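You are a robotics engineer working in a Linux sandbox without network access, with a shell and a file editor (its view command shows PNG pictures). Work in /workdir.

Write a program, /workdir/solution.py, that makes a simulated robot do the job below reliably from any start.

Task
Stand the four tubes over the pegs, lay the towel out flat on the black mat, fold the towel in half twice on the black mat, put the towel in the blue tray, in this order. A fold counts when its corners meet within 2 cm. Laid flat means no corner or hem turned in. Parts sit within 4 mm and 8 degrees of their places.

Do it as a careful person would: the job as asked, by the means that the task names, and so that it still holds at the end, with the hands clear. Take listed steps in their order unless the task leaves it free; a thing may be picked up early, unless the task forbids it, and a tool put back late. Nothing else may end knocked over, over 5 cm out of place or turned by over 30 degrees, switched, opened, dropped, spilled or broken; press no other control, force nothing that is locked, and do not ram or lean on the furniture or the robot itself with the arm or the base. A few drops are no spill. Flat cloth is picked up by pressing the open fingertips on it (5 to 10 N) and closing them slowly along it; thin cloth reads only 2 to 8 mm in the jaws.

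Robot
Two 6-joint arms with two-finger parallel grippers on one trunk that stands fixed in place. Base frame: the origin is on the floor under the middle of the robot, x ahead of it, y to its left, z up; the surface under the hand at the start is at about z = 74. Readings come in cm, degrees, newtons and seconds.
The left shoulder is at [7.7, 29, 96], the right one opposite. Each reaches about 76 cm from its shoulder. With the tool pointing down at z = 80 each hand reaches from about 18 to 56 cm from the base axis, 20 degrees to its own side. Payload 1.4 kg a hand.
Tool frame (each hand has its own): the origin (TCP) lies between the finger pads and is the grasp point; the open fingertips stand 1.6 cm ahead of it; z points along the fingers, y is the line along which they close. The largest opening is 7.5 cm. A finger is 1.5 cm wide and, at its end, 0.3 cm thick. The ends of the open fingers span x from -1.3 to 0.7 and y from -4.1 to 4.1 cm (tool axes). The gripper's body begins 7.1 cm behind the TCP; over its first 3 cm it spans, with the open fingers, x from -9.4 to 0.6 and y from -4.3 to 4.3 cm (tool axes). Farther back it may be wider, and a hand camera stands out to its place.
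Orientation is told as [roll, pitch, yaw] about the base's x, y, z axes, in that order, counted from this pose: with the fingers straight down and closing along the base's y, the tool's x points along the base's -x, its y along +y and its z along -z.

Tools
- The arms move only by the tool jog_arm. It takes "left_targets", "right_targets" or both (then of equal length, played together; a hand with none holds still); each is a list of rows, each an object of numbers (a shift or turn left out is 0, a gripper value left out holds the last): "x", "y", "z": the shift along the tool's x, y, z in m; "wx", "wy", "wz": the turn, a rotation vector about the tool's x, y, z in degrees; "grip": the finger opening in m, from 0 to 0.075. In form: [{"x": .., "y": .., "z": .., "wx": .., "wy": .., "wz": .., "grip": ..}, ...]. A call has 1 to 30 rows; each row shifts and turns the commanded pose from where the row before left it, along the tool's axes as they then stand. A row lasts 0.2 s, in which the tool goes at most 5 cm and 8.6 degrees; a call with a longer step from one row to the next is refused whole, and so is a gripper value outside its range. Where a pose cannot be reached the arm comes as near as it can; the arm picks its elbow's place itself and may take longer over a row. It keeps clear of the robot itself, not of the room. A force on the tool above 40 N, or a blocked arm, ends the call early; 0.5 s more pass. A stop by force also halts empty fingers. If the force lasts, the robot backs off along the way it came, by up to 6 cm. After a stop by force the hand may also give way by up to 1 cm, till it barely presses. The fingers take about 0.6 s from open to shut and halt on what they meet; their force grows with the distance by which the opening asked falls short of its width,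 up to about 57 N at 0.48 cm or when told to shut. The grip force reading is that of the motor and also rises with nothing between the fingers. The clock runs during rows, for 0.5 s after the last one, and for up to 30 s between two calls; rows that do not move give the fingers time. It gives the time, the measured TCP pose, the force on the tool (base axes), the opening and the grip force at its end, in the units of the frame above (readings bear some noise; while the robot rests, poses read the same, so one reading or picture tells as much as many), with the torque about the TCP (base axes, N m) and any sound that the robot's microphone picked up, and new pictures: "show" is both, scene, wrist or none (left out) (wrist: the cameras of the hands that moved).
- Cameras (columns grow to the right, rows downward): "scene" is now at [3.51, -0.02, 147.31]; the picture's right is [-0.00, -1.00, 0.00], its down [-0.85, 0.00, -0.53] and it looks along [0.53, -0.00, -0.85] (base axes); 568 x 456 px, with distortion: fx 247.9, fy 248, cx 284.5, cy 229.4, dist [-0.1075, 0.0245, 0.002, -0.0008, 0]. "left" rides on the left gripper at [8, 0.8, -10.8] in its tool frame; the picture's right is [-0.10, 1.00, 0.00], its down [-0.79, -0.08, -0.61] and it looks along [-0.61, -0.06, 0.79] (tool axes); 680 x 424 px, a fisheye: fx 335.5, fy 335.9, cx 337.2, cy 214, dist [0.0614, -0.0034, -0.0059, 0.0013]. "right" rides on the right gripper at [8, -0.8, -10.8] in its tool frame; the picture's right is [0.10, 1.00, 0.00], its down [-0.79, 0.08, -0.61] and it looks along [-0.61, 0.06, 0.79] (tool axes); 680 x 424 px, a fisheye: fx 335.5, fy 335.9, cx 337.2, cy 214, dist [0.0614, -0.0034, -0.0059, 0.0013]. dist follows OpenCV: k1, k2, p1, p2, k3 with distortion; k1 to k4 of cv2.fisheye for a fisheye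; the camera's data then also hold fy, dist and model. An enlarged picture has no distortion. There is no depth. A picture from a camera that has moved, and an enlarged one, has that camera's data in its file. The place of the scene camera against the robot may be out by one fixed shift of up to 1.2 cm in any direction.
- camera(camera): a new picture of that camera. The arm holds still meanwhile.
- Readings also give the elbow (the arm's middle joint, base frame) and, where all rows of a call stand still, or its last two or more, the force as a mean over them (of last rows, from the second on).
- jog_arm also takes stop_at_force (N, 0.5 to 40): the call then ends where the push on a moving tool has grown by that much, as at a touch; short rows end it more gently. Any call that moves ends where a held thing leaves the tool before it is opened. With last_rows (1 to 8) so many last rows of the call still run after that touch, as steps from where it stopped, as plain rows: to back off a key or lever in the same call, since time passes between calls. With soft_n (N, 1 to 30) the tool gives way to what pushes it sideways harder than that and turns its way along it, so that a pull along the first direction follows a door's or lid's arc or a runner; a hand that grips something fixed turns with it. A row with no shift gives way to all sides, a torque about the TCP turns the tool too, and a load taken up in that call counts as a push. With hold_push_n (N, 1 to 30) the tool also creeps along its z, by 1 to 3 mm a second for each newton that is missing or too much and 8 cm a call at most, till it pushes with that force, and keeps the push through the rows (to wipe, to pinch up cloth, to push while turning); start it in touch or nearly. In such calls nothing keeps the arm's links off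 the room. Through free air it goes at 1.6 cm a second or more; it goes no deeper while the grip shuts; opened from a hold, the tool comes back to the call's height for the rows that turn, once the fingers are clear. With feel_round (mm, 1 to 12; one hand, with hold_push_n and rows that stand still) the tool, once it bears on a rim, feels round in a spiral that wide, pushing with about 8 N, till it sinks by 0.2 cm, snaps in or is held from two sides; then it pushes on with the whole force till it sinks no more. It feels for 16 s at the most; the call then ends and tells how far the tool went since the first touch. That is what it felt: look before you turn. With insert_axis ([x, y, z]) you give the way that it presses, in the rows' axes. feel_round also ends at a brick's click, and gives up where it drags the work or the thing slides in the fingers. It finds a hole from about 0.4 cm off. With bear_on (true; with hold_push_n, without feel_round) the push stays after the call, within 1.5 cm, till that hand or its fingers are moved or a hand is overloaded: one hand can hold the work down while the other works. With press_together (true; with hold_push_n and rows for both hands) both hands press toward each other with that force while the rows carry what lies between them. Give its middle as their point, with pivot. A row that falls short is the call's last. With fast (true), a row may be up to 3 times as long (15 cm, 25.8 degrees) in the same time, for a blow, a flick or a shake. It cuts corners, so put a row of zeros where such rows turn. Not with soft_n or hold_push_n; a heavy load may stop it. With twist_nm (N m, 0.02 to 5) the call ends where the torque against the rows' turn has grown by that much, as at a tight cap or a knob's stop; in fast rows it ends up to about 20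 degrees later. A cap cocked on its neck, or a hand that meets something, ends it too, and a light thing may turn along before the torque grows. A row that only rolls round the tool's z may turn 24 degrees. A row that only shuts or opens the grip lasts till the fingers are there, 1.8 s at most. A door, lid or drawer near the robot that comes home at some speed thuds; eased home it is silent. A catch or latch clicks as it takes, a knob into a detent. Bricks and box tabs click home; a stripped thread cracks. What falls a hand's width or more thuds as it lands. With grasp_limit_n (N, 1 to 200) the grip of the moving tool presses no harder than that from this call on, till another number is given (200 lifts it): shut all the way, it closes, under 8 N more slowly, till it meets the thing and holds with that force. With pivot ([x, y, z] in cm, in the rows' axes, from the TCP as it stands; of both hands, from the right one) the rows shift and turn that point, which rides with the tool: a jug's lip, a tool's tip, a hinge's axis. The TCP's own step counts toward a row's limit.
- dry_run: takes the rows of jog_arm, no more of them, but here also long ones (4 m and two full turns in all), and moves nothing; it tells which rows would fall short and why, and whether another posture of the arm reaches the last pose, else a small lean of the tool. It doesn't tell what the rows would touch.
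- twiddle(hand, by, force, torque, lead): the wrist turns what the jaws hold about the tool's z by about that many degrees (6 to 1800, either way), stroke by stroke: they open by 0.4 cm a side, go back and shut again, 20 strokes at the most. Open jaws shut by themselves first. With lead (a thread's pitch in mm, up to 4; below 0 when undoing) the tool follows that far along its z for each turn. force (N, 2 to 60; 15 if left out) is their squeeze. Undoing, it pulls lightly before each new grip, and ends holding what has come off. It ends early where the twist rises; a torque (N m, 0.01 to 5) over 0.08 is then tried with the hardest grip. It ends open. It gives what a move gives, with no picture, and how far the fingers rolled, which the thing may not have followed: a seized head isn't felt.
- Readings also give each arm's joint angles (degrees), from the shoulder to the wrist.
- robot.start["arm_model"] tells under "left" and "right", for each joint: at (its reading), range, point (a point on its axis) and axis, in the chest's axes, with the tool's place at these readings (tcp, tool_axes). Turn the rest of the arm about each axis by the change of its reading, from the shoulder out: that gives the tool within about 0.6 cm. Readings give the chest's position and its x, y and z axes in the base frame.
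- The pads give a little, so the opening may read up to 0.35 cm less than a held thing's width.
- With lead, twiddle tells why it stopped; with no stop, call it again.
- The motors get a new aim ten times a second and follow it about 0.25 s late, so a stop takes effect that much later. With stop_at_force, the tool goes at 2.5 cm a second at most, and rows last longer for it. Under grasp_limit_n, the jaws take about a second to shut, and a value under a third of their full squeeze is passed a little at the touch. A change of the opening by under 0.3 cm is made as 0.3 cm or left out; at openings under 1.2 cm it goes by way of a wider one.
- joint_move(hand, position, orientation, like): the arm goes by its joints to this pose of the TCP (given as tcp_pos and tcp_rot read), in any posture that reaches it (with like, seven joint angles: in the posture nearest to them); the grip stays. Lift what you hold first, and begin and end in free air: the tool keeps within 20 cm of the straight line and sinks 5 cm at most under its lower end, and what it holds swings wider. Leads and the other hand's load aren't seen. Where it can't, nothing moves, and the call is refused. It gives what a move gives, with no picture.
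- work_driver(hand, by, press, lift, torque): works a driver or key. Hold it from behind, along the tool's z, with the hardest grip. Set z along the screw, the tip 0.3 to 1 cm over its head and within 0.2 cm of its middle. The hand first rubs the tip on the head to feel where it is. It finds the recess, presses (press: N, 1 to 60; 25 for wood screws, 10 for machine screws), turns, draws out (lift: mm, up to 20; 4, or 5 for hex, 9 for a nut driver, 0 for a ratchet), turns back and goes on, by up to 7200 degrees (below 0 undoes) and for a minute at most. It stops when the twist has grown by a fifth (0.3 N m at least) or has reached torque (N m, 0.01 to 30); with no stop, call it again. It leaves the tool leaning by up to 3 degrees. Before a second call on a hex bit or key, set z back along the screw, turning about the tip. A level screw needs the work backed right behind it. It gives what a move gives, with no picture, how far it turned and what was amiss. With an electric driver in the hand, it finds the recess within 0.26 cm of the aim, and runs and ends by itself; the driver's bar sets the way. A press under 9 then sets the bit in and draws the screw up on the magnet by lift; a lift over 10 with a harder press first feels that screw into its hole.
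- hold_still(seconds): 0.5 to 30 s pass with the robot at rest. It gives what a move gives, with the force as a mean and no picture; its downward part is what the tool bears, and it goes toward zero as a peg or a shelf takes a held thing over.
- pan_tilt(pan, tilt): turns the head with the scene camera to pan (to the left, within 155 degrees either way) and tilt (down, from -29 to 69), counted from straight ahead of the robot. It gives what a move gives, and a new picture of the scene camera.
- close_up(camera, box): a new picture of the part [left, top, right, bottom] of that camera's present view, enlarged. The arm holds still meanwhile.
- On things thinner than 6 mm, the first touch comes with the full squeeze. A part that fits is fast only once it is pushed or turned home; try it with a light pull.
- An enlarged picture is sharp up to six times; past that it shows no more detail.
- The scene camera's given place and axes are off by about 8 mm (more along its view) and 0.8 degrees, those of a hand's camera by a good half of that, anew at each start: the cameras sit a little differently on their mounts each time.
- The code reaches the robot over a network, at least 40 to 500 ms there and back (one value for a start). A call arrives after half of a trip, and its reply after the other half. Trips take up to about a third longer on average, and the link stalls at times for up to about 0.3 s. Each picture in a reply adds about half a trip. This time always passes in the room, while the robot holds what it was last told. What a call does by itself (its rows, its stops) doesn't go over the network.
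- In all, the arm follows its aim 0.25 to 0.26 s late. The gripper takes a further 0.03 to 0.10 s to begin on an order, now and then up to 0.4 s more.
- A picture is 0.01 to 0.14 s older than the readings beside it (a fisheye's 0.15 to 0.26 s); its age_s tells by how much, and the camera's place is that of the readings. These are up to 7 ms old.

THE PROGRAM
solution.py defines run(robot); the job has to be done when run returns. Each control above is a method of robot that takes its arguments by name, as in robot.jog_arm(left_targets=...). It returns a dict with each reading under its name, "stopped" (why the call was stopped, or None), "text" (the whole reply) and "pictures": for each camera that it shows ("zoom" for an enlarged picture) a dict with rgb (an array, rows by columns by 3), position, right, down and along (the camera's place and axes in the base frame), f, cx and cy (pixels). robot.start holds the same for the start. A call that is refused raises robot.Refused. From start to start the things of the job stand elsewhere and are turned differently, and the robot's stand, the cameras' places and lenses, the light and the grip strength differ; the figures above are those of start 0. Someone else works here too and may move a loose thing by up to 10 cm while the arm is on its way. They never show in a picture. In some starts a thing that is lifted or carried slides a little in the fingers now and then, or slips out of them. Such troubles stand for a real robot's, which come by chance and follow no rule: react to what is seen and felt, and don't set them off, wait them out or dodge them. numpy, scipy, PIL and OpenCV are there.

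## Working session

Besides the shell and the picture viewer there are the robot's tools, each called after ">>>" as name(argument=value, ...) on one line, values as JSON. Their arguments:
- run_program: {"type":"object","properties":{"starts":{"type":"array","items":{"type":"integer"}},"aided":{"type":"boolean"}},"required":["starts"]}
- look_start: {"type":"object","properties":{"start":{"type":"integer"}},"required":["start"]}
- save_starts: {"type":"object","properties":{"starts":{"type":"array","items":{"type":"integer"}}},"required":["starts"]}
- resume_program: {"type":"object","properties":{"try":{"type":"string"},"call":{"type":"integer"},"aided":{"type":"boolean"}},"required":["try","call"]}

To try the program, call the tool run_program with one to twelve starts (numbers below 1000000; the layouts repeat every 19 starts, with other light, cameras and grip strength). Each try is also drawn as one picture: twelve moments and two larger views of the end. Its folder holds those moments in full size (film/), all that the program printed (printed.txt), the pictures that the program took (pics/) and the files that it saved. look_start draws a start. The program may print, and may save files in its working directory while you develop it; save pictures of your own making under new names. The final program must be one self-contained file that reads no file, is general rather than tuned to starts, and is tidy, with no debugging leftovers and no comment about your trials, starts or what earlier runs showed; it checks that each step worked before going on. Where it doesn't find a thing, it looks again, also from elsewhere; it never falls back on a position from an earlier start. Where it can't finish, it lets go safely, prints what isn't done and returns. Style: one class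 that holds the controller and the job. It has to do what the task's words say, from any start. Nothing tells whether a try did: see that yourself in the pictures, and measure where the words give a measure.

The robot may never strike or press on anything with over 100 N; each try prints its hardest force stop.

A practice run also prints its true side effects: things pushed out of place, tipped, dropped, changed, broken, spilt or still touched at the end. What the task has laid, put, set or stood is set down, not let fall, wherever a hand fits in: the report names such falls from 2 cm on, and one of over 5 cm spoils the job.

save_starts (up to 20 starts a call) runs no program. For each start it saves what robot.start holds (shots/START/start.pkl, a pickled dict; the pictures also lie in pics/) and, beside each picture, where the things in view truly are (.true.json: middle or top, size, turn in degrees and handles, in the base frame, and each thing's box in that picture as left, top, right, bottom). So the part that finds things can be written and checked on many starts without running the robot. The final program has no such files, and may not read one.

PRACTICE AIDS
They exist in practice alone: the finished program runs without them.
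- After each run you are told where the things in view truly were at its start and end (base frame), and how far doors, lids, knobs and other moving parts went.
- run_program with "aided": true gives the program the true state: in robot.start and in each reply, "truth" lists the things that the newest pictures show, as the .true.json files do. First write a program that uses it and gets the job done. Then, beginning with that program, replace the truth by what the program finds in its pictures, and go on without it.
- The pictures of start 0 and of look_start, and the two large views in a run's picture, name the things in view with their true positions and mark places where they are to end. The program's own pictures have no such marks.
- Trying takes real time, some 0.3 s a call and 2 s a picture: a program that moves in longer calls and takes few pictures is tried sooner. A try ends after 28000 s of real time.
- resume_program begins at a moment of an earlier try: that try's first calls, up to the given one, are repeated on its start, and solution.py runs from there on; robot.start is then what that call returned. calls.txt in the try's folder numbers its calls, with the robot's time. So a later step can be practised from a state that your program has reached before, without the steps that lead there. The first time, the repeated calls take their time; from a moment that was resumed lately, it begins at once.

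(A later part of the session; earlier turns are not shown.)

```bash
cd /workdir; wc -l src/*.py dev/mixin.py dev/bench3.py; cat src/a_head.py src/b_geom.py
```

```text
   110 src/a_head.py
   188 src/b_geom.py
   142 src/c_motion.py
   219 src/d_cam.py
   126 src/e_tubes_see.py
   164 src/f_tubes.py
   238 src/g_cloth_see.py
   361 src/h_cloth.py
   129 src/i_fold.py
    86 dev/mixin.py
    66 dev/bench3.py
  1829 total
"""Stand four tubes over the pegs, spread the towel, fold it twice and put it in the tray.

Lengths are in cm and angles in degrees.  A pose is (position, 3 x 3 axes) of a hand's TCP.
"""
import contextlib
import itertools

import cv2
import numpy as np
from scipy import ndimage
from scipy.optimize import least_squares
from scipy.spatial.transform import Rotation

STEPS = ("stand the tubes over the pegs", "lay the towel out flat", "fold it twice", "put it in the tray")
HANDS = ("left", "right")
OTHER = {"left": "right", "right": "left"}
SIDE = {"left": 1, "right": -1}
AHEAD, LEFT, UP = np.eye(3)
SIDES = np.array([-AHEAD, AHEAD, LEFT, -LEFT])  # of the spread towel: near, far, left, right
CORNERS = np.array([[0, 2], [0, 3], [1, 2], [1, 3]])  # the sides that meet in each
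FINGERS_DOWN = np.diag([-1.0, 1.0, -1.0])

# The arm, with the joints in the order: yaw, shoulder, elbow, wrist pitch, wrist side, roll.
ARM_BASE = {"left": np.array([6.0, 30.0, 96.0]), "right": np.array([6.0, -30.0, 96.0])}
SHOULDER, UPPER_ARM, FOREARM, WRIST, HAND = 2.0, 26.4, (24.5, 6.0), 7.4, np.array([4.4, 0, 16.63])
LINKS = (([0, 0, 0], 2, 1, 0), ([SHOULDER, 0, 0], 1, 1, 0), ([0, 0, UPPER_ARM], 1, 1, 90),  # offset, axis, sign, zero
         ([FOREARM[0], 0, FOREARM[1]], 1, 1, 90), ([0, 0, -WRIST], 0, 1, 0), ([0, 0, 0], 2, -1, 0))
JOINT_LOW = np.array([-140.0, -75.0, 29.0, -88.0, -88.0, -118.0])  # a straighter elbow wobbles
JOINT_HIGH = np.array([140.0, 118.0, 175.0, 88.0, 88.0, 118.0])
FRICTION = np.array([0.35, 1.3, 0.9, 0.75, 0.9, 0.8])  # how far a moving joint trails its aim
SAG = np.array([0.0, 0.2, 0.0, 0.1, 0.0, 0.0])
LAG = np.array([0.0, 0.0, 0.0, 0.7, 0.5, 0.5])  # in rows: the wrist follows later than the arm
STIFFNESS = np.array([80.0, 80.0, 80.0, 10.0, 10.0, 10.0])  # N m / rad
ROW_NAMES, ROW_LIMITS = ("x", "y", "z", "wx", "wy", "wz"), np.array([0.0495, 8.5])
FINGERTIP = np.array([0.0, 0.0, 1.6])
# The robot's shape: balls that hold hand, forearm and upper arm, points on the hand's body and
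# camera (both in the tool's axes), and the rounded front edge (x, z, radius) of its plate.
HAND_BALLS = np.array([[0, 0, 0], [-4.4, 0, -9], [8, 0, -10.8], [-4.4, 0, -17]])
BALL_SIZES = np.r_[3.5, 7.7, 3.5, 6.5, [6.0] * 3, 8.0, [3.0] * 7]
HAND_SKIN = np.array([*itertools.product((-9.4, -6, -2.7, 0.6), (-4.3, -1.4, 1.4, 4.3), (-7.1,)),
                      *itertools.product((-9.4, 0.6), (-4.3, -1.4, 1.4, 4.3), (-10, -13)),
                      *itertools.product((6, 10), (-2.5, 0, 2.5), (-12.6, -9))])
FINGER_SKIN = np.array([[x, side * (3 - z / 4), z] for side in (1, -1) for z in (1.6, -0.5, -2.5, -4.5, -6.5)
                        for x in (0.5, min(z, 0) - 1)])
PLATE_EDGE = (14.1, 82.3, 3.5)
PLATE_TOP = np.array([[15, 15, 86], [15, -15, 86], [7, -15, 86], [7, 15, 86]])
ROOM = 2.0  # what is wanted round the arm
# What the hand hides of its own camera's picture, and how unsure the calibrated figures are.
OWN_HAND = np.array([[60, 424], [85, 310], [165, 200], [235, 148], [280, 148], [275, 315],
                     [395, 315], [395, 148], [450, 148], [520, 200], [600, 310], [620, 424]])
ARM_DOUBT = np.r_[2, 2, 2, 3, 3, 3, 0.5, 0.5, 1.2, 1.2, 1.2, 0.3, 0.3, 0.3, 0.3, 0.3, 0.5, 0.4, 0.4, 0.4]
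SCENE_DOUBT = np.r_[1.0, 1.0, 1.2, 0.8, 0.8, 0.8]
# Postures over the mat for calibrating: ahead, outward, height; heading inward, lean, tip inward.
CALIBRATION = ((-19, 18, 20, -20, 10, 30), (-7, 12, 11, -20, -30, 10), (-5, 1, 11, -30, -20, 10),
               (-8, 6, 11, -50, 20, 30), (6, 7, 11, 0, 20, 0), (-16, -2, 20, 30, 10, 0),
               (3, 17, 14, 110, 20, -10), (-17, 16, 14, 70, -20, -10))

TABLE_Z, MAT_Z = 74.0, 74.3
BASE_Z = 75.45  # of the drainer
TUBE = np.array([[0, 1.33], [6.25, 1.33], [6.5, 1.13]])  # rings: height, radius
PEG = np.array([[0, 0.85], [3.2, 0.85], [3.6, 0.45]])
PEG_SPACING = 6.0
PEG_BIAS = 0.2  # how much farther off than the held tube a peg seems to the hand's camera
CELL = 0.1  # of plan views
GREY = 60.0  # pictures are balanced so that dark grey has this value
TOWEL = (33.5, 25.5)  # length and width
AREA = TOWEL[0] * TOWEL[1]
HEM = (1.1, 3.6)  # how far the outermost red stripes may be from the towel's edges
CHECK = 5.0  # from stripe to stripe
TRAY, TRAY_FLOOR, TRAY_RIM = np.array([11.0, 9.0]), 74.4, 76.2  # half its length and width, and its heights
NEAREST, FARTHEST = 27.0, 57.8  # where the hands can work on the towel
FLING = 14.0  # cm a row: so fast that the cloth's free edge trails behind
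ROUNDS = 6  # how often the towel may be spread and folded
PASSES, STALLS = 30, 4  # how often the towel may be laid anew, and how often by both hands to no gain
# The ways of the two folds: the part of the way, the height as a share of the way, and the part of the last tilt.
ARCH = ((0.1, 0.15, -0.3), (0.3, 0.34, 0), (0.5, 0.4, 0.35), (0.73, 0.27, 0.85), (0.91, 0.11, 1), (1, 0, 1))
PEEL = ((0.07, 0.08, 0), (0.17, 0.12, 0.1), (0.33, 0.14, 0.4), (0.85, 0.14, 1), (1, 0.12, 1), (1, 0, 1))
RIM_WAY = ((-17, 6), (-3, 6), (5.3, 4.8), (7.3, 1.3))  # of the folded towel's fold: along the tray, and the height


class Unfinished(Exception):
    """A step could not be done."""


class Blocked(Unfinished):
    """A hand met something, lost what it held, or could not go where it was sent."""


class Job:
    """The controller and the job."""

    def __init__(self, robot):
        self.robot = robot
        self.now = dict(robot.start)
        self.done = 0  # of the STEPS
        self.arm_error = {hand: np.zeros(len(ARM_DOUBT)) for hand in HANDS}
        self.scene_error = np.zeros(6)
        self.gains = {}
        self.sightings = []
        self.mat = None  # x, y, yaw, half depth, half width
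        self.wall = np.inf  # its y
        self.obstacles = []  # upright cylinders: x, y, radius, top
        self.sent, self.goal, self.lead = {}, {}, {}
        self.tube = None  # foot and axis, in the tool's axes, of the tube that is held
        self.tabs = {}  # how the cloth lies in each hand that holds it
        self.drift = 0.0  # how much farther ahead than it was meant to the towel tends to land
        self.dice = np.random.default_rng(0)  # so that a step is not tried twice in the very same way
        turns = np.stack(self.every(*[np.arange(-96, 97, 12)] * 3), -1)
        self.nudges = Rotation.from_rotvec(turns[self.length(turns) < 100], degrees=True).as_matrix()

    # ------------------------------------------------------------------ geometry

    @staticmethod
    def turn(vector):
        """Rotation matrix of a rotation vector."""
        return cv2.Rodrigues(np.radians(np.asarray(vector, float)))[0]

    @staticmethod
    def turn_between(a, b):
        """Rotation vector, in the axes a, that leads from the axes a to the axes b."""
        return Rotation.from_matrix(np.swapaxes(a, -1, -2) @ b).as_rotvec(degrees=True)

    @staticmethod
    def angle_between(a, b):
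        return np.degrees(np.arccos(np.clip(((a * b).sum((-2, -1)) - 1) / 2, -1, 1)))

    @staticmethod
    def about(axis, angle):
        """Rotation matrices for angles about the x, y or z axis (0, 1 or 2)."""
        c, s = np.cos(np.radians(angle)), np.sin(np.radians(angle))
        i, j = (axis + 1) % 3, (axis + 2) % 3
        m = np.zeros(np.shape(angle) + (3, 3))
        m[..., axis, axis], m[..., i, i], m[..., j, j], m[..., j, i], m[..., i, j] = 1, c, c, s, -s
        return m

    @staticmethod
    def length(v):
        return np.linalg.norm(v, axis=-1)

    def unit(self, v):
        return np.asarray(v, float) / (self.length(v)[..., None] + 1e-12)

    @staticmethod
    def heading(v):
        return np.degrees(np.arctan2(v[..., 1], v[..., 0]))

    def level(self, heading):
        """Level unit vector with this heading."""
        return self.about(2, heading)[..., 0]

    @staticmethod
    def every(*ranges):
        """All combinations of the values, as one flat array for each range."""
        return [values.ravel() for values in np.meshgrid(*ranges, indexing="ij")]

    def axes(self, heading=0.0, lean=0.0, side=0.0):
        """Tool axes: the fingers lean from straight down toward the heading, then to its left."""
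        return self.about(2, heading) @ self.about(1, np.negative(lean)) @ self.about(0, side) @ FINGERS_DOWN

    def chain(self, hand, q):
        """Nominal pose at the joint angles q, and each joint's point and axis."""
        p, frame, points, spins = ARM_BASE[hand] + 0 * q[..., :3], np.eye(3), [], []
        for joint, (offset, axis, sign, zero) in enumerate(LINKS):
            p = p + frame @ offset
            frame = frame @ self.about(axis, sign * (q[..., joint] - zero))
            points.append(p)
            spins.append(sign * frame[..., axis])
        frame = frame @ FINGERS_DOWN
        return (p + frame @ HAND, frame), np.stack(points, -2), np.stack(spins, -2)

    def solve(self, hand, pose):
        """Nominal joint angles for a pose; out of reach the elbow comes out under its limit."""
        p, frame = pose
        wrist = p - frame @ HAND - ARM_BASE[hand]
        yaw = self.heading(wrist)
        frame = self.about(2, -yaw) @ frame
        side, pitch = np.arcsin(np.clip(frame[..., 1, 2], -1, 1)), np.arctan2(frame[..., 0, 2], -frame[..., 2, 2])
        roll = np.arctan2(frame[..., 1, 0], frame[..., 1, 1])
        r = self.length(wrist[..., :2]) - SHOULDER - WRIST * np.sin(pitch)
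        h = wrist[..., 2] + WRIST * np.cos(pitch)
        fore = np.hypot(*FOREARM)
        c = (r * r + h * h - UPPER_ARM ** 2 - fore ** 2) / (2 * UPPER_ARM * fore)
        crook = np.arctan2(FOREARM[1], FOREARM[0])
        straightest = np.cos(np.radians(JOINT_LOW[2]) - crook)
        bend = np.arccos(np.clip(c, -1, straightest))
        shoulder = np.arctan2(r, h) - np.arctan2(fore * np.sin(bend), UPPER_ARM + fore * np.cos(bend))
        shoulder, elbow, pitch, side, roll = np.degrees([shoulder, bend + crook, pitch, side, roll])
        beyond = 40 * np.maximum(c - straightest, 0)
        return np.stack([yaw, shoulder, elbow - beyond, 180 - pitch - shoulder - elbow, side, roll], -1)

    @staticmethod
    def joint_errors(q, error):
        """True less read joint angles: fixed offsets, and the bending under the arm's weight."""
        upper, fore = np.sin(np.radians(q[..., 1:2])), np.sin(np.radians(q[..., 1:2] + q[..., 2:3] - 14))
        return error[:6] + error[6] * (upper + fore) * np.eye(6)[1] + error[7] * fore * np.eye(6)[2]

    def true_pose(self, hand, q, error=None):
        """Where the hand really is when its joints read q."""
        error = self.arm_error[hand] if error is None else error
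        p, frame = self.chain(hand, q + self.joint_errors(q, error))[0]
        tilt = self.turn(error[11:14])
        return ARM_BASE[hand] + error[8:11] + (p - ARM_BASE[hand]) @ tilt.T, tilt @ frame

    def joints_for(self, hand, pose):
        """The joint readings at which the hand really has this pose."""
        error = self.arm_error[hand]
        tilt = self.turn(error[11:14])
        q = self.solve(hand, (ARM_BASE[hand] + (pose[0] - ARM_BASE[hand] - error[8:11]) @ tilt, tilt.T @ pose[1]))
        return q - self.joint_errors(q, error)

    def joints(self, hand):
        q = np.delete(np.array(self.now[hand + "_joint angles"], float), 2) - [0, 0, 0, 0, 90, 0]
        return q * ([-1, 1, 1, 1, 1, -1] if hand == "left" else [1, 1, 1, 1, -1, 1])

    def pose(self, hand):
        return self.true_pose(hand, self.joints(hand))

    def aim(self, hand):
        """The pose that the hand was last sent to."""
        return self.true_pose(hand, self.goal[hand])

    @staticmethod
    def at_tip(tip, frame):
        """The pose that puts the fingertips at a point."""
        return np.asarray(tip, float) - frame @ FINGERTIP, frame

    def tip(self, hand):
        p, frame = self.pose(hand)
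        return p + frame @ FINGERTIP

    def bearing(self, hand, point):
        return self.heading(point - ARM_BASE[hand])

    # ------------------------------------------------------------- room to move

    @staticmethod
    def carried(pose, points):
        """Where points that are given in the tool's axes lie at a pose."""
        return pose[0][..., None, :] + points @ np.swapaxes(pose[1], -1, -2)

    def balls(self, hand, q):
        """The middles of the balls (BALL_SIZES) that hold the hand, the forearm and the upper arm."""
        pose, points, _ = self.chain(hand, q)
        shoulder, elbow, wrist = np.moveaxis(points[..., 1:4, :], -2, 0)
        return np.concatenate([self.carried(pose, HAND_BALLS), np.linspace(wrist, elbow, 4, axis=-2),
                               np.linspace(elbow, shoulder, 7, axis=-2)], -2)

    def gap(self, balls, others, sizes=BALL_SIZES, other_sizes=BALL_SIZES):
        between = self.length(balls[..., :, None, :] - others[..., None, :, :])
        return (between - sizes[:, None] - other_sizes).min((-2, -1))

    def clearance(self, pose):
        """How far a hand at poses stays from the things that stand on the table, but for one between its fingers."""
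        skin = self.carried(pose, np.r_[HAND_SKIN, FINGER_SKIN])
        gaps = [np.full(skin.shape[:-2], 99.0)]
        for x, y, radius, top in self.obstacles:
            apart = np.maximum(self.length(skin[..., :2] - [x, y]) - radius, skin[..., 2] - top).min(-1)
            gaps.append(np.where(self.length(pose[0][..., :2] - [x, y]) < 1.5, 99, apart))
        return np.min(gaps, axis=0)

    def room(self, hand, pose, other=None):
        """How far, in cm, the arm at poses stays from its limits, the robot, the wall and what is on the table.

        other is the pose of the other hand, where that one matters.
        """
        q = self.joints_for(hand, pose)
        balls = self.balls(hand, q)
        plate = np.hypot(np.maximum(balls[..., :4, 0] - PLATE_EDGE[0], 0), balls[..., :4, 2] - PLATE_EDGE[1])
        rooms = [np.minimum(q - JOINT_LOW, JOINT_HIGH - q).min(-1) / 3,
                 (plate - PLATE_EDGE[2] - BALL_SIZES[:4]).min(-1),
                 self.gap(balls[..., :4, :], balls[..., 8:, :], BALL_SIZES[:4], BALL_SIZES[8:]),
                 (self.wall - balls[..., 1] - BALL_SIZES).min(-1),
                 self.carried(pose, HAND_SKIN)[..., 2].min(-1) - TABLE_Z,
                 self.clearance(pose)]
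        if other is not None:
            rooms.append(self.gap(balls, self.balls(OTHER[hand], self.joints_for(OTHER[hand], other))))
        return np.min(rooms, axis=0)

    def best(self, hand, tips, frames, cost, other=None):
        """The number of the cheapest of the axes with room at all its fingertip points, and that room."""
        room = np.min([self.room(hand, self.at_tip(tip, frames), other) for tip in tips], axis=0)
        number = np.argmin(cost + 40 * np.maximum(ROOM - room, 0))
        return number, room[number]

    def easy(self, hand, tip, frame, before, other=None, berth=ROOM):
        """The fingertips at a point, with axes that have room and are near to the given ones and to the pose before.

        On the way there the hand gives what stands on the table that wide a berth.
        """
        frames = frame @ self.nudges
        cost = self.angle_between(frame, frames) + 0.5 * self.angle_between(before[1], frames)
        turns, ends = self.turn_between(before[1], frames), self.at_tip(tip, frames)[0]
        for part in (1 / 3, 2 / 3, 1):
            pose = before[0] + part * (ends - before[0]), before[1] @ Rotation.from_rotvec(part * turns, degrees=True).as_matrix()
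            wanted = berth - (1 - part) * max(berth - self.clearance(before), 0)
            cost += 12 * np.maximum(wanted - self.clearance(pose), 0)
        return self.at_tip(tip, frames[self.best(hand, [tip], frames, cost, other)[0]])
```

```bash
cd /workdir; cat src/c_motion.py src/d_cam.py
```

```text
    # -------------------------------------------------------------------- motion

    def call(self, tool, **arguments):
        try:
            reply = getattr(self.robot, tool)(**arguments)
        except self.robot.Refused as refusal:
            raise Blocked(f"{tool} was refused: {refusal}") from refusal
        self.now.update(reply)
        return reply

    def take_over(self, hand, q):
        """Start afresh from joint angles, reached by the robot's own joint move, which tells it what to aim at."""
        p, frame = self.chain(hand, q)[0]
        angles = Rotation.from_matrix(frame @ FINGERS_DOWN).as_euler("xyz", degrees=True)
        try:
            there = not self.call("joint_move", hand=hand, position=p.tolist(), orientation=angles.tolist(),
                                  like=list(self.now[hand + "_joint angles"]))["stopped"]
        except Blocked:
            there = False
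        self.sent[hand] = self.goal[hand] = q if there else self.joints(hand)
        self.lead[hand] = np.zeros(6)

    def send(self, aims, grips=None, fast=False, again=True):
        """Play joint aims (hand: list) and openings (hand: one number, or one for each of the first aims)."""
        path, firsts = [dict(self.sent)], []
        for aim in zip(*aims.values()):
            for parts in itertools.count(1):
                steps = {hand: np.linspace(path[-1][hand], q, parts + 1) for hand, q in zip(aims, aim)}
                if all(np.all(self.length(self.rows(hand, steps[hand]).reshape(-1, 2, 3)) < ROW_LIMITS * (3 if fast else 1))
                       for hand in aims):
                    break
            firsts.append(len(path) - 1)
            path += [{hand: steps[hand][i + 1] for hand in aims} for i in range(parts)]
        rows = {hand: [dict(zip(ROW_NAMES, row)) for row in self.rows(hand, np.array([q[hand] for q in path])).tolist()]
                for hand in aims}
        for hand, openings in (grips or {}).items():
            for first, opening in zip(firsts, np.atleast_1d(openings)):
                rows[hand][first]["grip"] = float(opening) / 100
        for first in range(0, len(path) - 1, 30):
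            reply = self.call("jog_arm", fast=fast, **{hand + "_targets": rows[hand][first:first + 30] for hand in aims})
            self.sent.update(path[:first + 31][-1])
            if reply["stopped"] or "hand out of reach" in reply["text"]:
                goals, rest = dict(self.goal), path[min(first + 30, len(path) - 1):]
                for hand in aims:
                    self.take_over(hand, self.joints(hand))
                if reply["stopped"] or not again:
                    raise Blocked(reply["stopped"] or "a pose was out of reach")
                self.goal = goals
                self.send({hand: [q[hand] for q in rest] for hand in aims}, again=False)
                return

    def rows(self, hand, path):
        """The rows of jog_arm that lead along a path of joint angles."""
        p, frames = self.chain(hand, path)[0]
        shifts = np.einsum("nij,ni->nj", frames[:-1], np.diff(p, axis=0)) / 100
        return np.c_[shifts, self.turn_between(frames[:-1], frames[1:])]

    def follow(self, paths, grips=None, fast=False, forces=None):
        """Follow paths of joint angles, each joint's aim leading it by its friction and its lag.

        forces (hand: vector, in N) are what the fingertips are to exert meanwhile.
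        """
        aims = {hand: [] for hand in paths}
        for hand, path in paths.items():
            for q in np.clip([*path, path[-1]], JOINT_LOW + 1, JOINT_HIGH - 1):
                change, self.goal[hand] = q - self.goal[hand], q
                self.lead[hand] = np.clip(self.lead[hand] + 6 * change, -FRICTION, FRICTION)
                (p, frame), points, spins = self.chain(hand, q)
                torque = np.cross(spins, p + frame @ FINGERTIP - points) @ (forces[hand] if forces else 0 * UP) / 100
                ahead = self.lead[hand] + np.clip(LAG * change, -6, 6) + np.degrees(torque / STIFFNESS)
                aims[hand].append(np.clip(q + ahead - SAG, JOINT_LOW, JOINT_HIGH))
        self.send(aims, grips, fast)

    def line(self, a, b, count):
        turn = self.turn_between(a[1], b[1])
        return [(a[0] + (b[0] - a[0]) * s, a[1] @ self.turn(turn * s))
                for s in np.arange(1, count + 1) / count]

    def glide(self, ways, step=3.5, grips=None):
        """Move hands together in straight lines through their lists of poses."""
        at = {hand: self.aim(hand) for hand in ways}
        paths = {hand: [] for hand in ways}
        for poses in zip(*ways.values()):
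            to = dict(zip(ways, poses))
            count = 1 + int(max(max(self.length(to[hand][0] - at[hand][0]) / step,
                                    self.angle_between(at[hand][1], to[hand][1]) / max(7.5, 1.7 * step)) for hand in ways))
            for hand in ways:
                paths[hand] += [self.joints_for(hand, pose) for pose in self.line(at[hand], to[hand], count)]
            at = to
        self.follow(paths, grips, fast=step > 5)

    def move(self, hand, *poses, step=3.5, grip=None):
        self.glide({hand: poses}, step, None if grip is None else {hand: grip})

    def sweep(self, poses, grip=None):
        """Move hands (hand: pose) through free air, evenly in their joints, in an arch if need be."""
        ends = {hand: np.array([self.goal[hand], self.joints_for(hand, pose)]) for hand, pose in poses.items()}
        count = 3 * max(int(np.ptp(ends[hand], axis=0).max() / 15) + 2 for hand in ends)
        arch = np.sin(np.linspace(0, np.pi, count + 1))[:, None] * UP
        paths = {}
        for hand in ends:
            p, frame = self.true_pose(hand, np.linspace(*ends[hand], count + 1))
            p[:, 2] = np.maximum(p[:, 2], np.linspace(p[0, 2], p[-1, 2], count + 1))
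            ways = (p + np.arange(0, 13, 3)[:, None, None] * arch, frame)
            room = np.minimum(self.room(hand, (ways[0], np.broadcast_to(frame, (5, *frame.shape)))), ROOM)
            paths[hand] = self.joints_for(hand, (ways[0][np.argmax(room.sum(1).round(1))], frame))[3::3]
        self.follow(paths, None if grip is None else dict.fromkeys(paths, grip))

    def settle(self, *hands, within=0.2, tries=4):
        """Nudge the joints that friction has left short, till the hands are where they were sent."""
        for _ in range(tries):
            aims = {}
            for hand in hands:
                (p, frame), (goal, goal_frame) = self.pose(hand), self.aim(hand)
                if max(np.linalg.norm(p - goal), np.linalg.norm(self.turn_between(frame, goal_frame)) / 6) < within:
                    continue
                short, lead = self.goal[hand] - self.joints(hand), self.lead[hand]
                pushing = short * lead > 0
                nudged = np.where(pushing, np.sign(short) * np.maximum(np.abs(lead + short), 0.8 * FRICTION),
                                  0.8 * FRICTION * np.sign(short))
                self.lead[hand] = np.clip(np.where(np.abs(short) > within / 2, nudged, lead),
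                                          -2.5 * FRICTION, 2.5 * FRICTION)
                aims[hand] = [np.clip(self.goal[hand] + self.lead[hand] - SAG, JOINT_LOW, JOINT_HIGH)]
            if not aims:
                return
            self.send(aims)

    def grip(self, openings):
        """Open or shut fingers (hand: opening) while the hands stand."""
        self.send({hand: [self.sent[hand]] for hand in openings}, openings)

    def squeeze(self, hands, force):
        """Limit how hard, and so how fast, the fingers shut."""
        for hand in hands:
            self.call("jog_arm", grasp_limit_n=force, **{hand + "_targets": [{"x": 0}]})

    def parked(self, hand):
        return ARM_BASE[hand] + [13.5, -1 if hand == "left" else -5, 0], self.axes(-15 if hand == "left" else -5)

    def park(self, *hands):
        self.sweep({hand: self.parked(hand) for hand in hands})

    # ------------------------------------------------------------------- cameras

    def look(self, camera, box=None):
        """A new picture, whole or of a box, with the camera's calibrated place."""
        if box is None:
            picture = self.call("camera", camera=camera)["pictures"][camera]
        else:
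            picture = self.call("close_up", camera=camera, box=[int(v) for v in box])["pictures"]["zoom"]
        told = (np.array(picture["position"]), np.column_stack([picture[k] for k in ("right", "down", "along")]))
        view = dict(picture, camera=camera, told=told, joints=None if camera == "scene" else self.joints(camera))
        view["place"] = self.camera_place(view, self.scene_error if camera == "scene" else self.arm_error[camera])
        if camera not in self.gains:
            self.gains[camera] = GREY / self.own_grey(view)
        gains = self.gains[camera]
        view["rgb"] = np.minimum(picture["rgb"] * gains, 255 * gains.min()).astype(np.float32)  # glare stays white
        return view

    def own_grey(self, view):
        """The colour that dark grey has in a whole picture: the robot's plate, or for a hand's camera the mat."""
        a, b, _, d = PLATE_TOP if view["camera"] == "scene" else self.mat_corners()
        u, v = self.every(*[np.linspace(0.15, 0.85, 30)] * 2)
        pixels = self.project(view, a + np.outer(u, b - a) + np.outer(v, d - a)).astype(int)
        columns, rows = pixels[((pixels >= 0) & (pixels < view["rgb"].shape[1::-1])).all(1)].T
        colours = cv2.blur(view["rgb"].astype(np.float32), (5, 5))[rows, columns] + 1
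        return np.median(colours / colours[:, 1:2], axis=0) * np.median(colours[:, 1])

    def camera_place(self, view, error):
        p, frame = view["told"]
        if view["camera"] != "scene":
            read, read_frame = self.chain(view["camera"], view["joints"])[0]
            true, true_frame = self.true_pose(view["camera"], view["joints"], error)
            shift = true_frame @ read_frame.T
            p, frame = true + shift @ (p - read), shift @ frame
        return p + frame @ error[-6:-3], frame @ self.turn(error[-3:])

    @staticmethod
    def project(view, points):
        """Pixels of points."""
        local = (np.asarray(points, float) - view["place"][0]) @ view["place"][1]
        x, y, z = np.moveaxis(local, -1, 0)
        k, model = view.get("dist"), view.get("model")
        if model == "fisheye":
            r = np.hypot(x, y) + 1e-9
            angle = np.arctan2(r, z)
            scale = angle * np.polyval([*k[::-1], 1], angle ** 2) / r
            x, y = x * scale, y * scale
        else:
            x, y = x / np.maximum(z, 1e-3), y / np.maximum(z, 1e-3)
        if model == "radial":
            r2 = x * x + y * y
            scale = np.polyval([k[4], k[1], k[0], 1], r2)
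            x, y = (x * scale + 2 * k[2] * x * y + k[3] * (r2 + 2 * x * x),
                    y * scale + k[2] * (r2 + 2 * y * y) + 2 * k[3] * x * y)
        return np.stack([view["cx"] + view["f"] * x, view["cy"] + view.get("fy", view["f"]) * y], -1)

    def rays(self, view, pixels):
        """Directions of pixels, in the camera's own axes."""
        flat = np.asarray(pixels, float).reshape(-1, 1, 2)
        matrix = np.array([[view["f"], 0, view["cx"]], [0, view.get("fy", view["f"]), view["cy"]], [0, 0, 1.0]])
        undo = cv2.fisheye.undistortPoints if view.get("model") == "fisheye" else cv2.undistortPoints
        xy = undo(flat, matrix, np.array(view.get("dist", np.zeros(5)), float)).reshape(np.shape(pixels))
        return self.unit(np.concatenate([xy, np.ones_like(xy[..., :1])], -1))

    def at_height(self, view, pixels, z):
        """The points at the height z that pixels show."""
        p, frame = view["place"]
        d = self.rays(view, pixels) @ frame.T
        return p + d * ((z - p[2]) / np.minimum(d[..., 2], -1e-3))[..., None]

    def close_look(self, view, points):
        """An enlarged picture, from the camera of a whole view, that takes in the points."""
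        height, width = view["rgb"].shape[:2]
        pixels = self.project(view, points)
        middle = (pixels.min(0) + pixels.max(0)) / 2
        half = np.maximum(np.ptp(pixels, axis=0) / 2, 30)
        low, high = np.maximum(middle - half, 0), np.minimum(middle + half, [width, height])
        return self.look(view["camera"], [*low, *high])

    @staticmethod
    def tints(rgb, blur=1.0):
        """Brightness, and the log ratios of green to red and of green to blue."""
        r, g, b = np.moveaxis(cv2.GaussianBlur(np.maximum(rgb, 0), (0, 0), blur) + 4, -1, 0)
        return g, np.log(g / r), np.log(g / b)

    def table_and_grey(self, rgb):
        light, over_red, over_blue = self.tints(rgb)
        green = over_red + over_blue
        table = (green > 0.24) & (over_red > 0.1) & (over_blue > 0.02)
        grey = (np.abs(green) < 0.16) & (np.abs(over_red - over_blue) < 0.3) & (light < 2.1 * GREY)
        return ndimage.binary_opening(table), ndimage.binary_opening(grey)

    def table_top(self, view):
        """Where a picture shows the table's green, and all that lies within its outline."""
        table = self.largest(self.table_and_grey(view["rgb"])[0])
        within = np.zeros(table.shape, np.uint8)
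        if table.any():
            cv2.fillConvexPoly(within, cv2.convexHull(np.argwhere(table)[:, ::-1].copy()), 1)
        return table, within > 0

    # --------------------------------------------------------------- calibration

    def mat_corners(self, mat=None, grow=0.0):
        x, y, yaw, depth, width = self.mat if mat is None else mat
        signs = np.array([[1, -1, 0], [1, 1, 0], [-1, 1, 0], [-1, -1, 0]])
        return [x, y, MAT_Z] + (signs * [depth + grow, width + grow, 0]) @ self.turn([0, 0, yaw]).T

    def find_mat(self, view):
        """The mat is the largest dark patch that the table's green surrounds."""
        dark = self.table_and_grey(view["rgb"])[1] & self.table_top(view)[1]
        patch = self.largest(ndimage.binary_opening(dark, iterations=4))
        if patch.sum() < 2000:
            return None
        points = self.at_height(view, np.argwhere(patch)[:, ::-1], MAT_Z)[:, :2].astype(np.float32)
        (x, y), size, yaw = cv2.minAreaRect(points)
        quarters = int(round(yaw / 90))
        return np.array([x, y, yaw - 90 * quarters, *np.roll(size, quarters) / 2])

    @staticmethod
    def largest(mask):
        labels, count = ndimage.label(mask)
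        return labels == 1 + np.argmax(np.bincount(labels.ravel())[1:]) if count else mask

    def mat_edges(self, view):
        """Rays to the mat's edges in a picture, as a list of (edge's number, rays)."""
        table, grey = self.table_and_grey(view["rgb"])
        green = self.tints(view["rgb"])[0]
        slope = np.stack([cv2.Sobel(green, cv2.CV_32F, 1, 0), cv2.Sobel(green, cv2.CV_32F, 0, 1)], -1) / 8
        steep = np.linalg.norm(slope, axis=-1)
        usable = np.pad(np.ones(np.subtract(steep.shape, 14), np.uint8), 7)
        if view.get("model") == "fisheye":
            cv2.fillPoly(usable, [OWN_HAND], 0)
        rows, columns = np.nonzero(usable & (steep > 2))
        across = np.round(5 * self.unit(slope[rows, columns])).astype(int)
        between = table[rows + across[:, 1], columns + across[:, 0]] & grey[rows - across[:, 1], columns - across[:, 0]]
        rows, columns = rows[between], columns[between]
        if len(rows) < 50:
            return []
        pixels, out, here = np.c_[columns, rows], self.unit(slope[rows, columns]), steep[rows, columns]
        before, after = (ndimage.map_coordinates(steep, (pixels + s * out).T[::-1], order=1) for s in (-1, 1))
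        crest = (here > before) & (here >= after)
        pixels = (pixels + out * (0.5 * (before - after) / (before - 2 * here + after - 1e-6))[:, None])[crest]
        rays, outer = self.rays(view, pixels), self.rays(view, pixels + out[crest])
        corners = (self.mat_corners() - view["place"][0]) @ view["place"][1]
        inward = self.unit(np.cross(np.roll(corners, -1, 0), corners))
        within = (rays @ inward.T > -0.17).all(1)
        found, dice = [], np.random.default_rng(0)
        for edge, normal in enumerate(inward):
            mine = rays[within & (np.abs(rays @ normal) < 0.17) & (self.unit(outer - rays) @ normal < -0.85)]
            if len(mine) < 40:
                continue
            planes = self.unit(np.cross(*mine[dice.integers(len(mine), size=(2, 150))]))
            hits = (np.abs(planes @ mine.T) * view["f"] < 0.7) & (np.abs(planes @ normal) > 0.98)[:, None]
            mine = mine[hits[hits.sum(1).argmax()]]
            if len(mine) >= 40:
                _, along, plane = np.linalg.svd(mine, full_matrices=False)[2]
                ends = mine[np.argsort(mine @ along)[[len(mine) // 8, -len(mine) // 8]]]
                found.append((edge, ends - np.outer(ends @ plane, plane)))
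        return found

    def sight_mat(self, view):
        edges = self.mat_edges(view)
        self.sightings.append(({k: view[k] for k in ("camera", "told", "joints")}, edges))
        return len(edges)

    def adjust(self):
        """Fit the mat and the errors of arms and cameras to all sightings of the mat's edges."""
        size = len(ARM_DOUBT)
        doubt = np.r_[ARM_DOUBT, ARM_DOUBT, SCENE_DOUBT]

        def split(x):
            return {"left": x[:size], "right": x[size:2 * size], "scene": x[2 * size:-5]}, x[-5:]

        def misses(x):
            errors, mat = split(x)
            corners, out = self.mat_corners(mat), []
            for view, edges in self.sightings:
                p, frame = self.camera_place(view, errors[view["camera"]])
                sides = np.roll(corners, -1, 0) - corners
                facing = np.cross(sides, p - corners)[:, 2:] < 0  # there the mat's foot is seen
                normals = self.unit(np.cross(corners - facing * UP * (MAT_Z - TABLE_Z) - p, sides)) @ frame
                noise = 0.0005 if view["camera"] == "scene" else 0.004
                out += [rays @ normals[edge] / noise for edge, rays in edges]
            out = np.concatenate(out)
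            return np.r_[out / (1 + (out / 3) ** 2) ** 0.25, x[:-5] / doubt, (mat - self.mat) / 5]

        start = np.r_[self.arm_error["left"], self.arm_error["right"], self.scene_error, self.mat]
        errors, self.mat = split(least_squares(misses, start, method="lm", ftol=1e-4).x)
        self.scene_error = errors.pop("scene")
        self.arm_error = errors

    def calibrate(self):
        """Show the mat to every camera from several postures and fit the robot's errors to it."""
        for hand in HANDS:
            self.take_over(hand, self.joints_for(hand, self.parked(hand)))
        for pan in (0, 10, -10):
            self.call("pan_tilt", pan=pan, tilt=58)
            self.call("hold_still", seconds=0.5)
            self.overview = self.look("scene")
            self.mat = self.find_mat(self.overview)
            if self.mat is not None:
                break
        else:
            raise Unfinished("the mat was not found")
        self.sight_mat(self.close_look(self.overview, self.mat_corners(grow=3)))
        for hand, side in zip(HANDS, (1, -1)):
            for dx, dy, z, heading, lean, tip in CALIBRATION:
                p = np.array([max(self.mat[0] + dx, 24), self.mat[1] + side * dy, TABLE_Z + z])
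                pose = p, self.axes(-side * heading, lean, -side * tip)
                if self.room(hand, pose) > 0.7:
                    with contextlib.suppress(Blocked):
                        self.sweep({hand: pose}, grip=7.5)
                        self.call("hold_still", seconds=0.5)
                        self.sight_mat(self.look(hand))
            self.park(hand)
        self.adjust()
        self.overview["place"] = self.camera_place(self.overview, self.scene_error)
        green = np.argwhere(self.table_top(self.overview)[0])[:, ::-1]
        self.wall = np.percentile(self.at_height(self.overview, green, TABLE_Z)[:, 1], 99.8)
```

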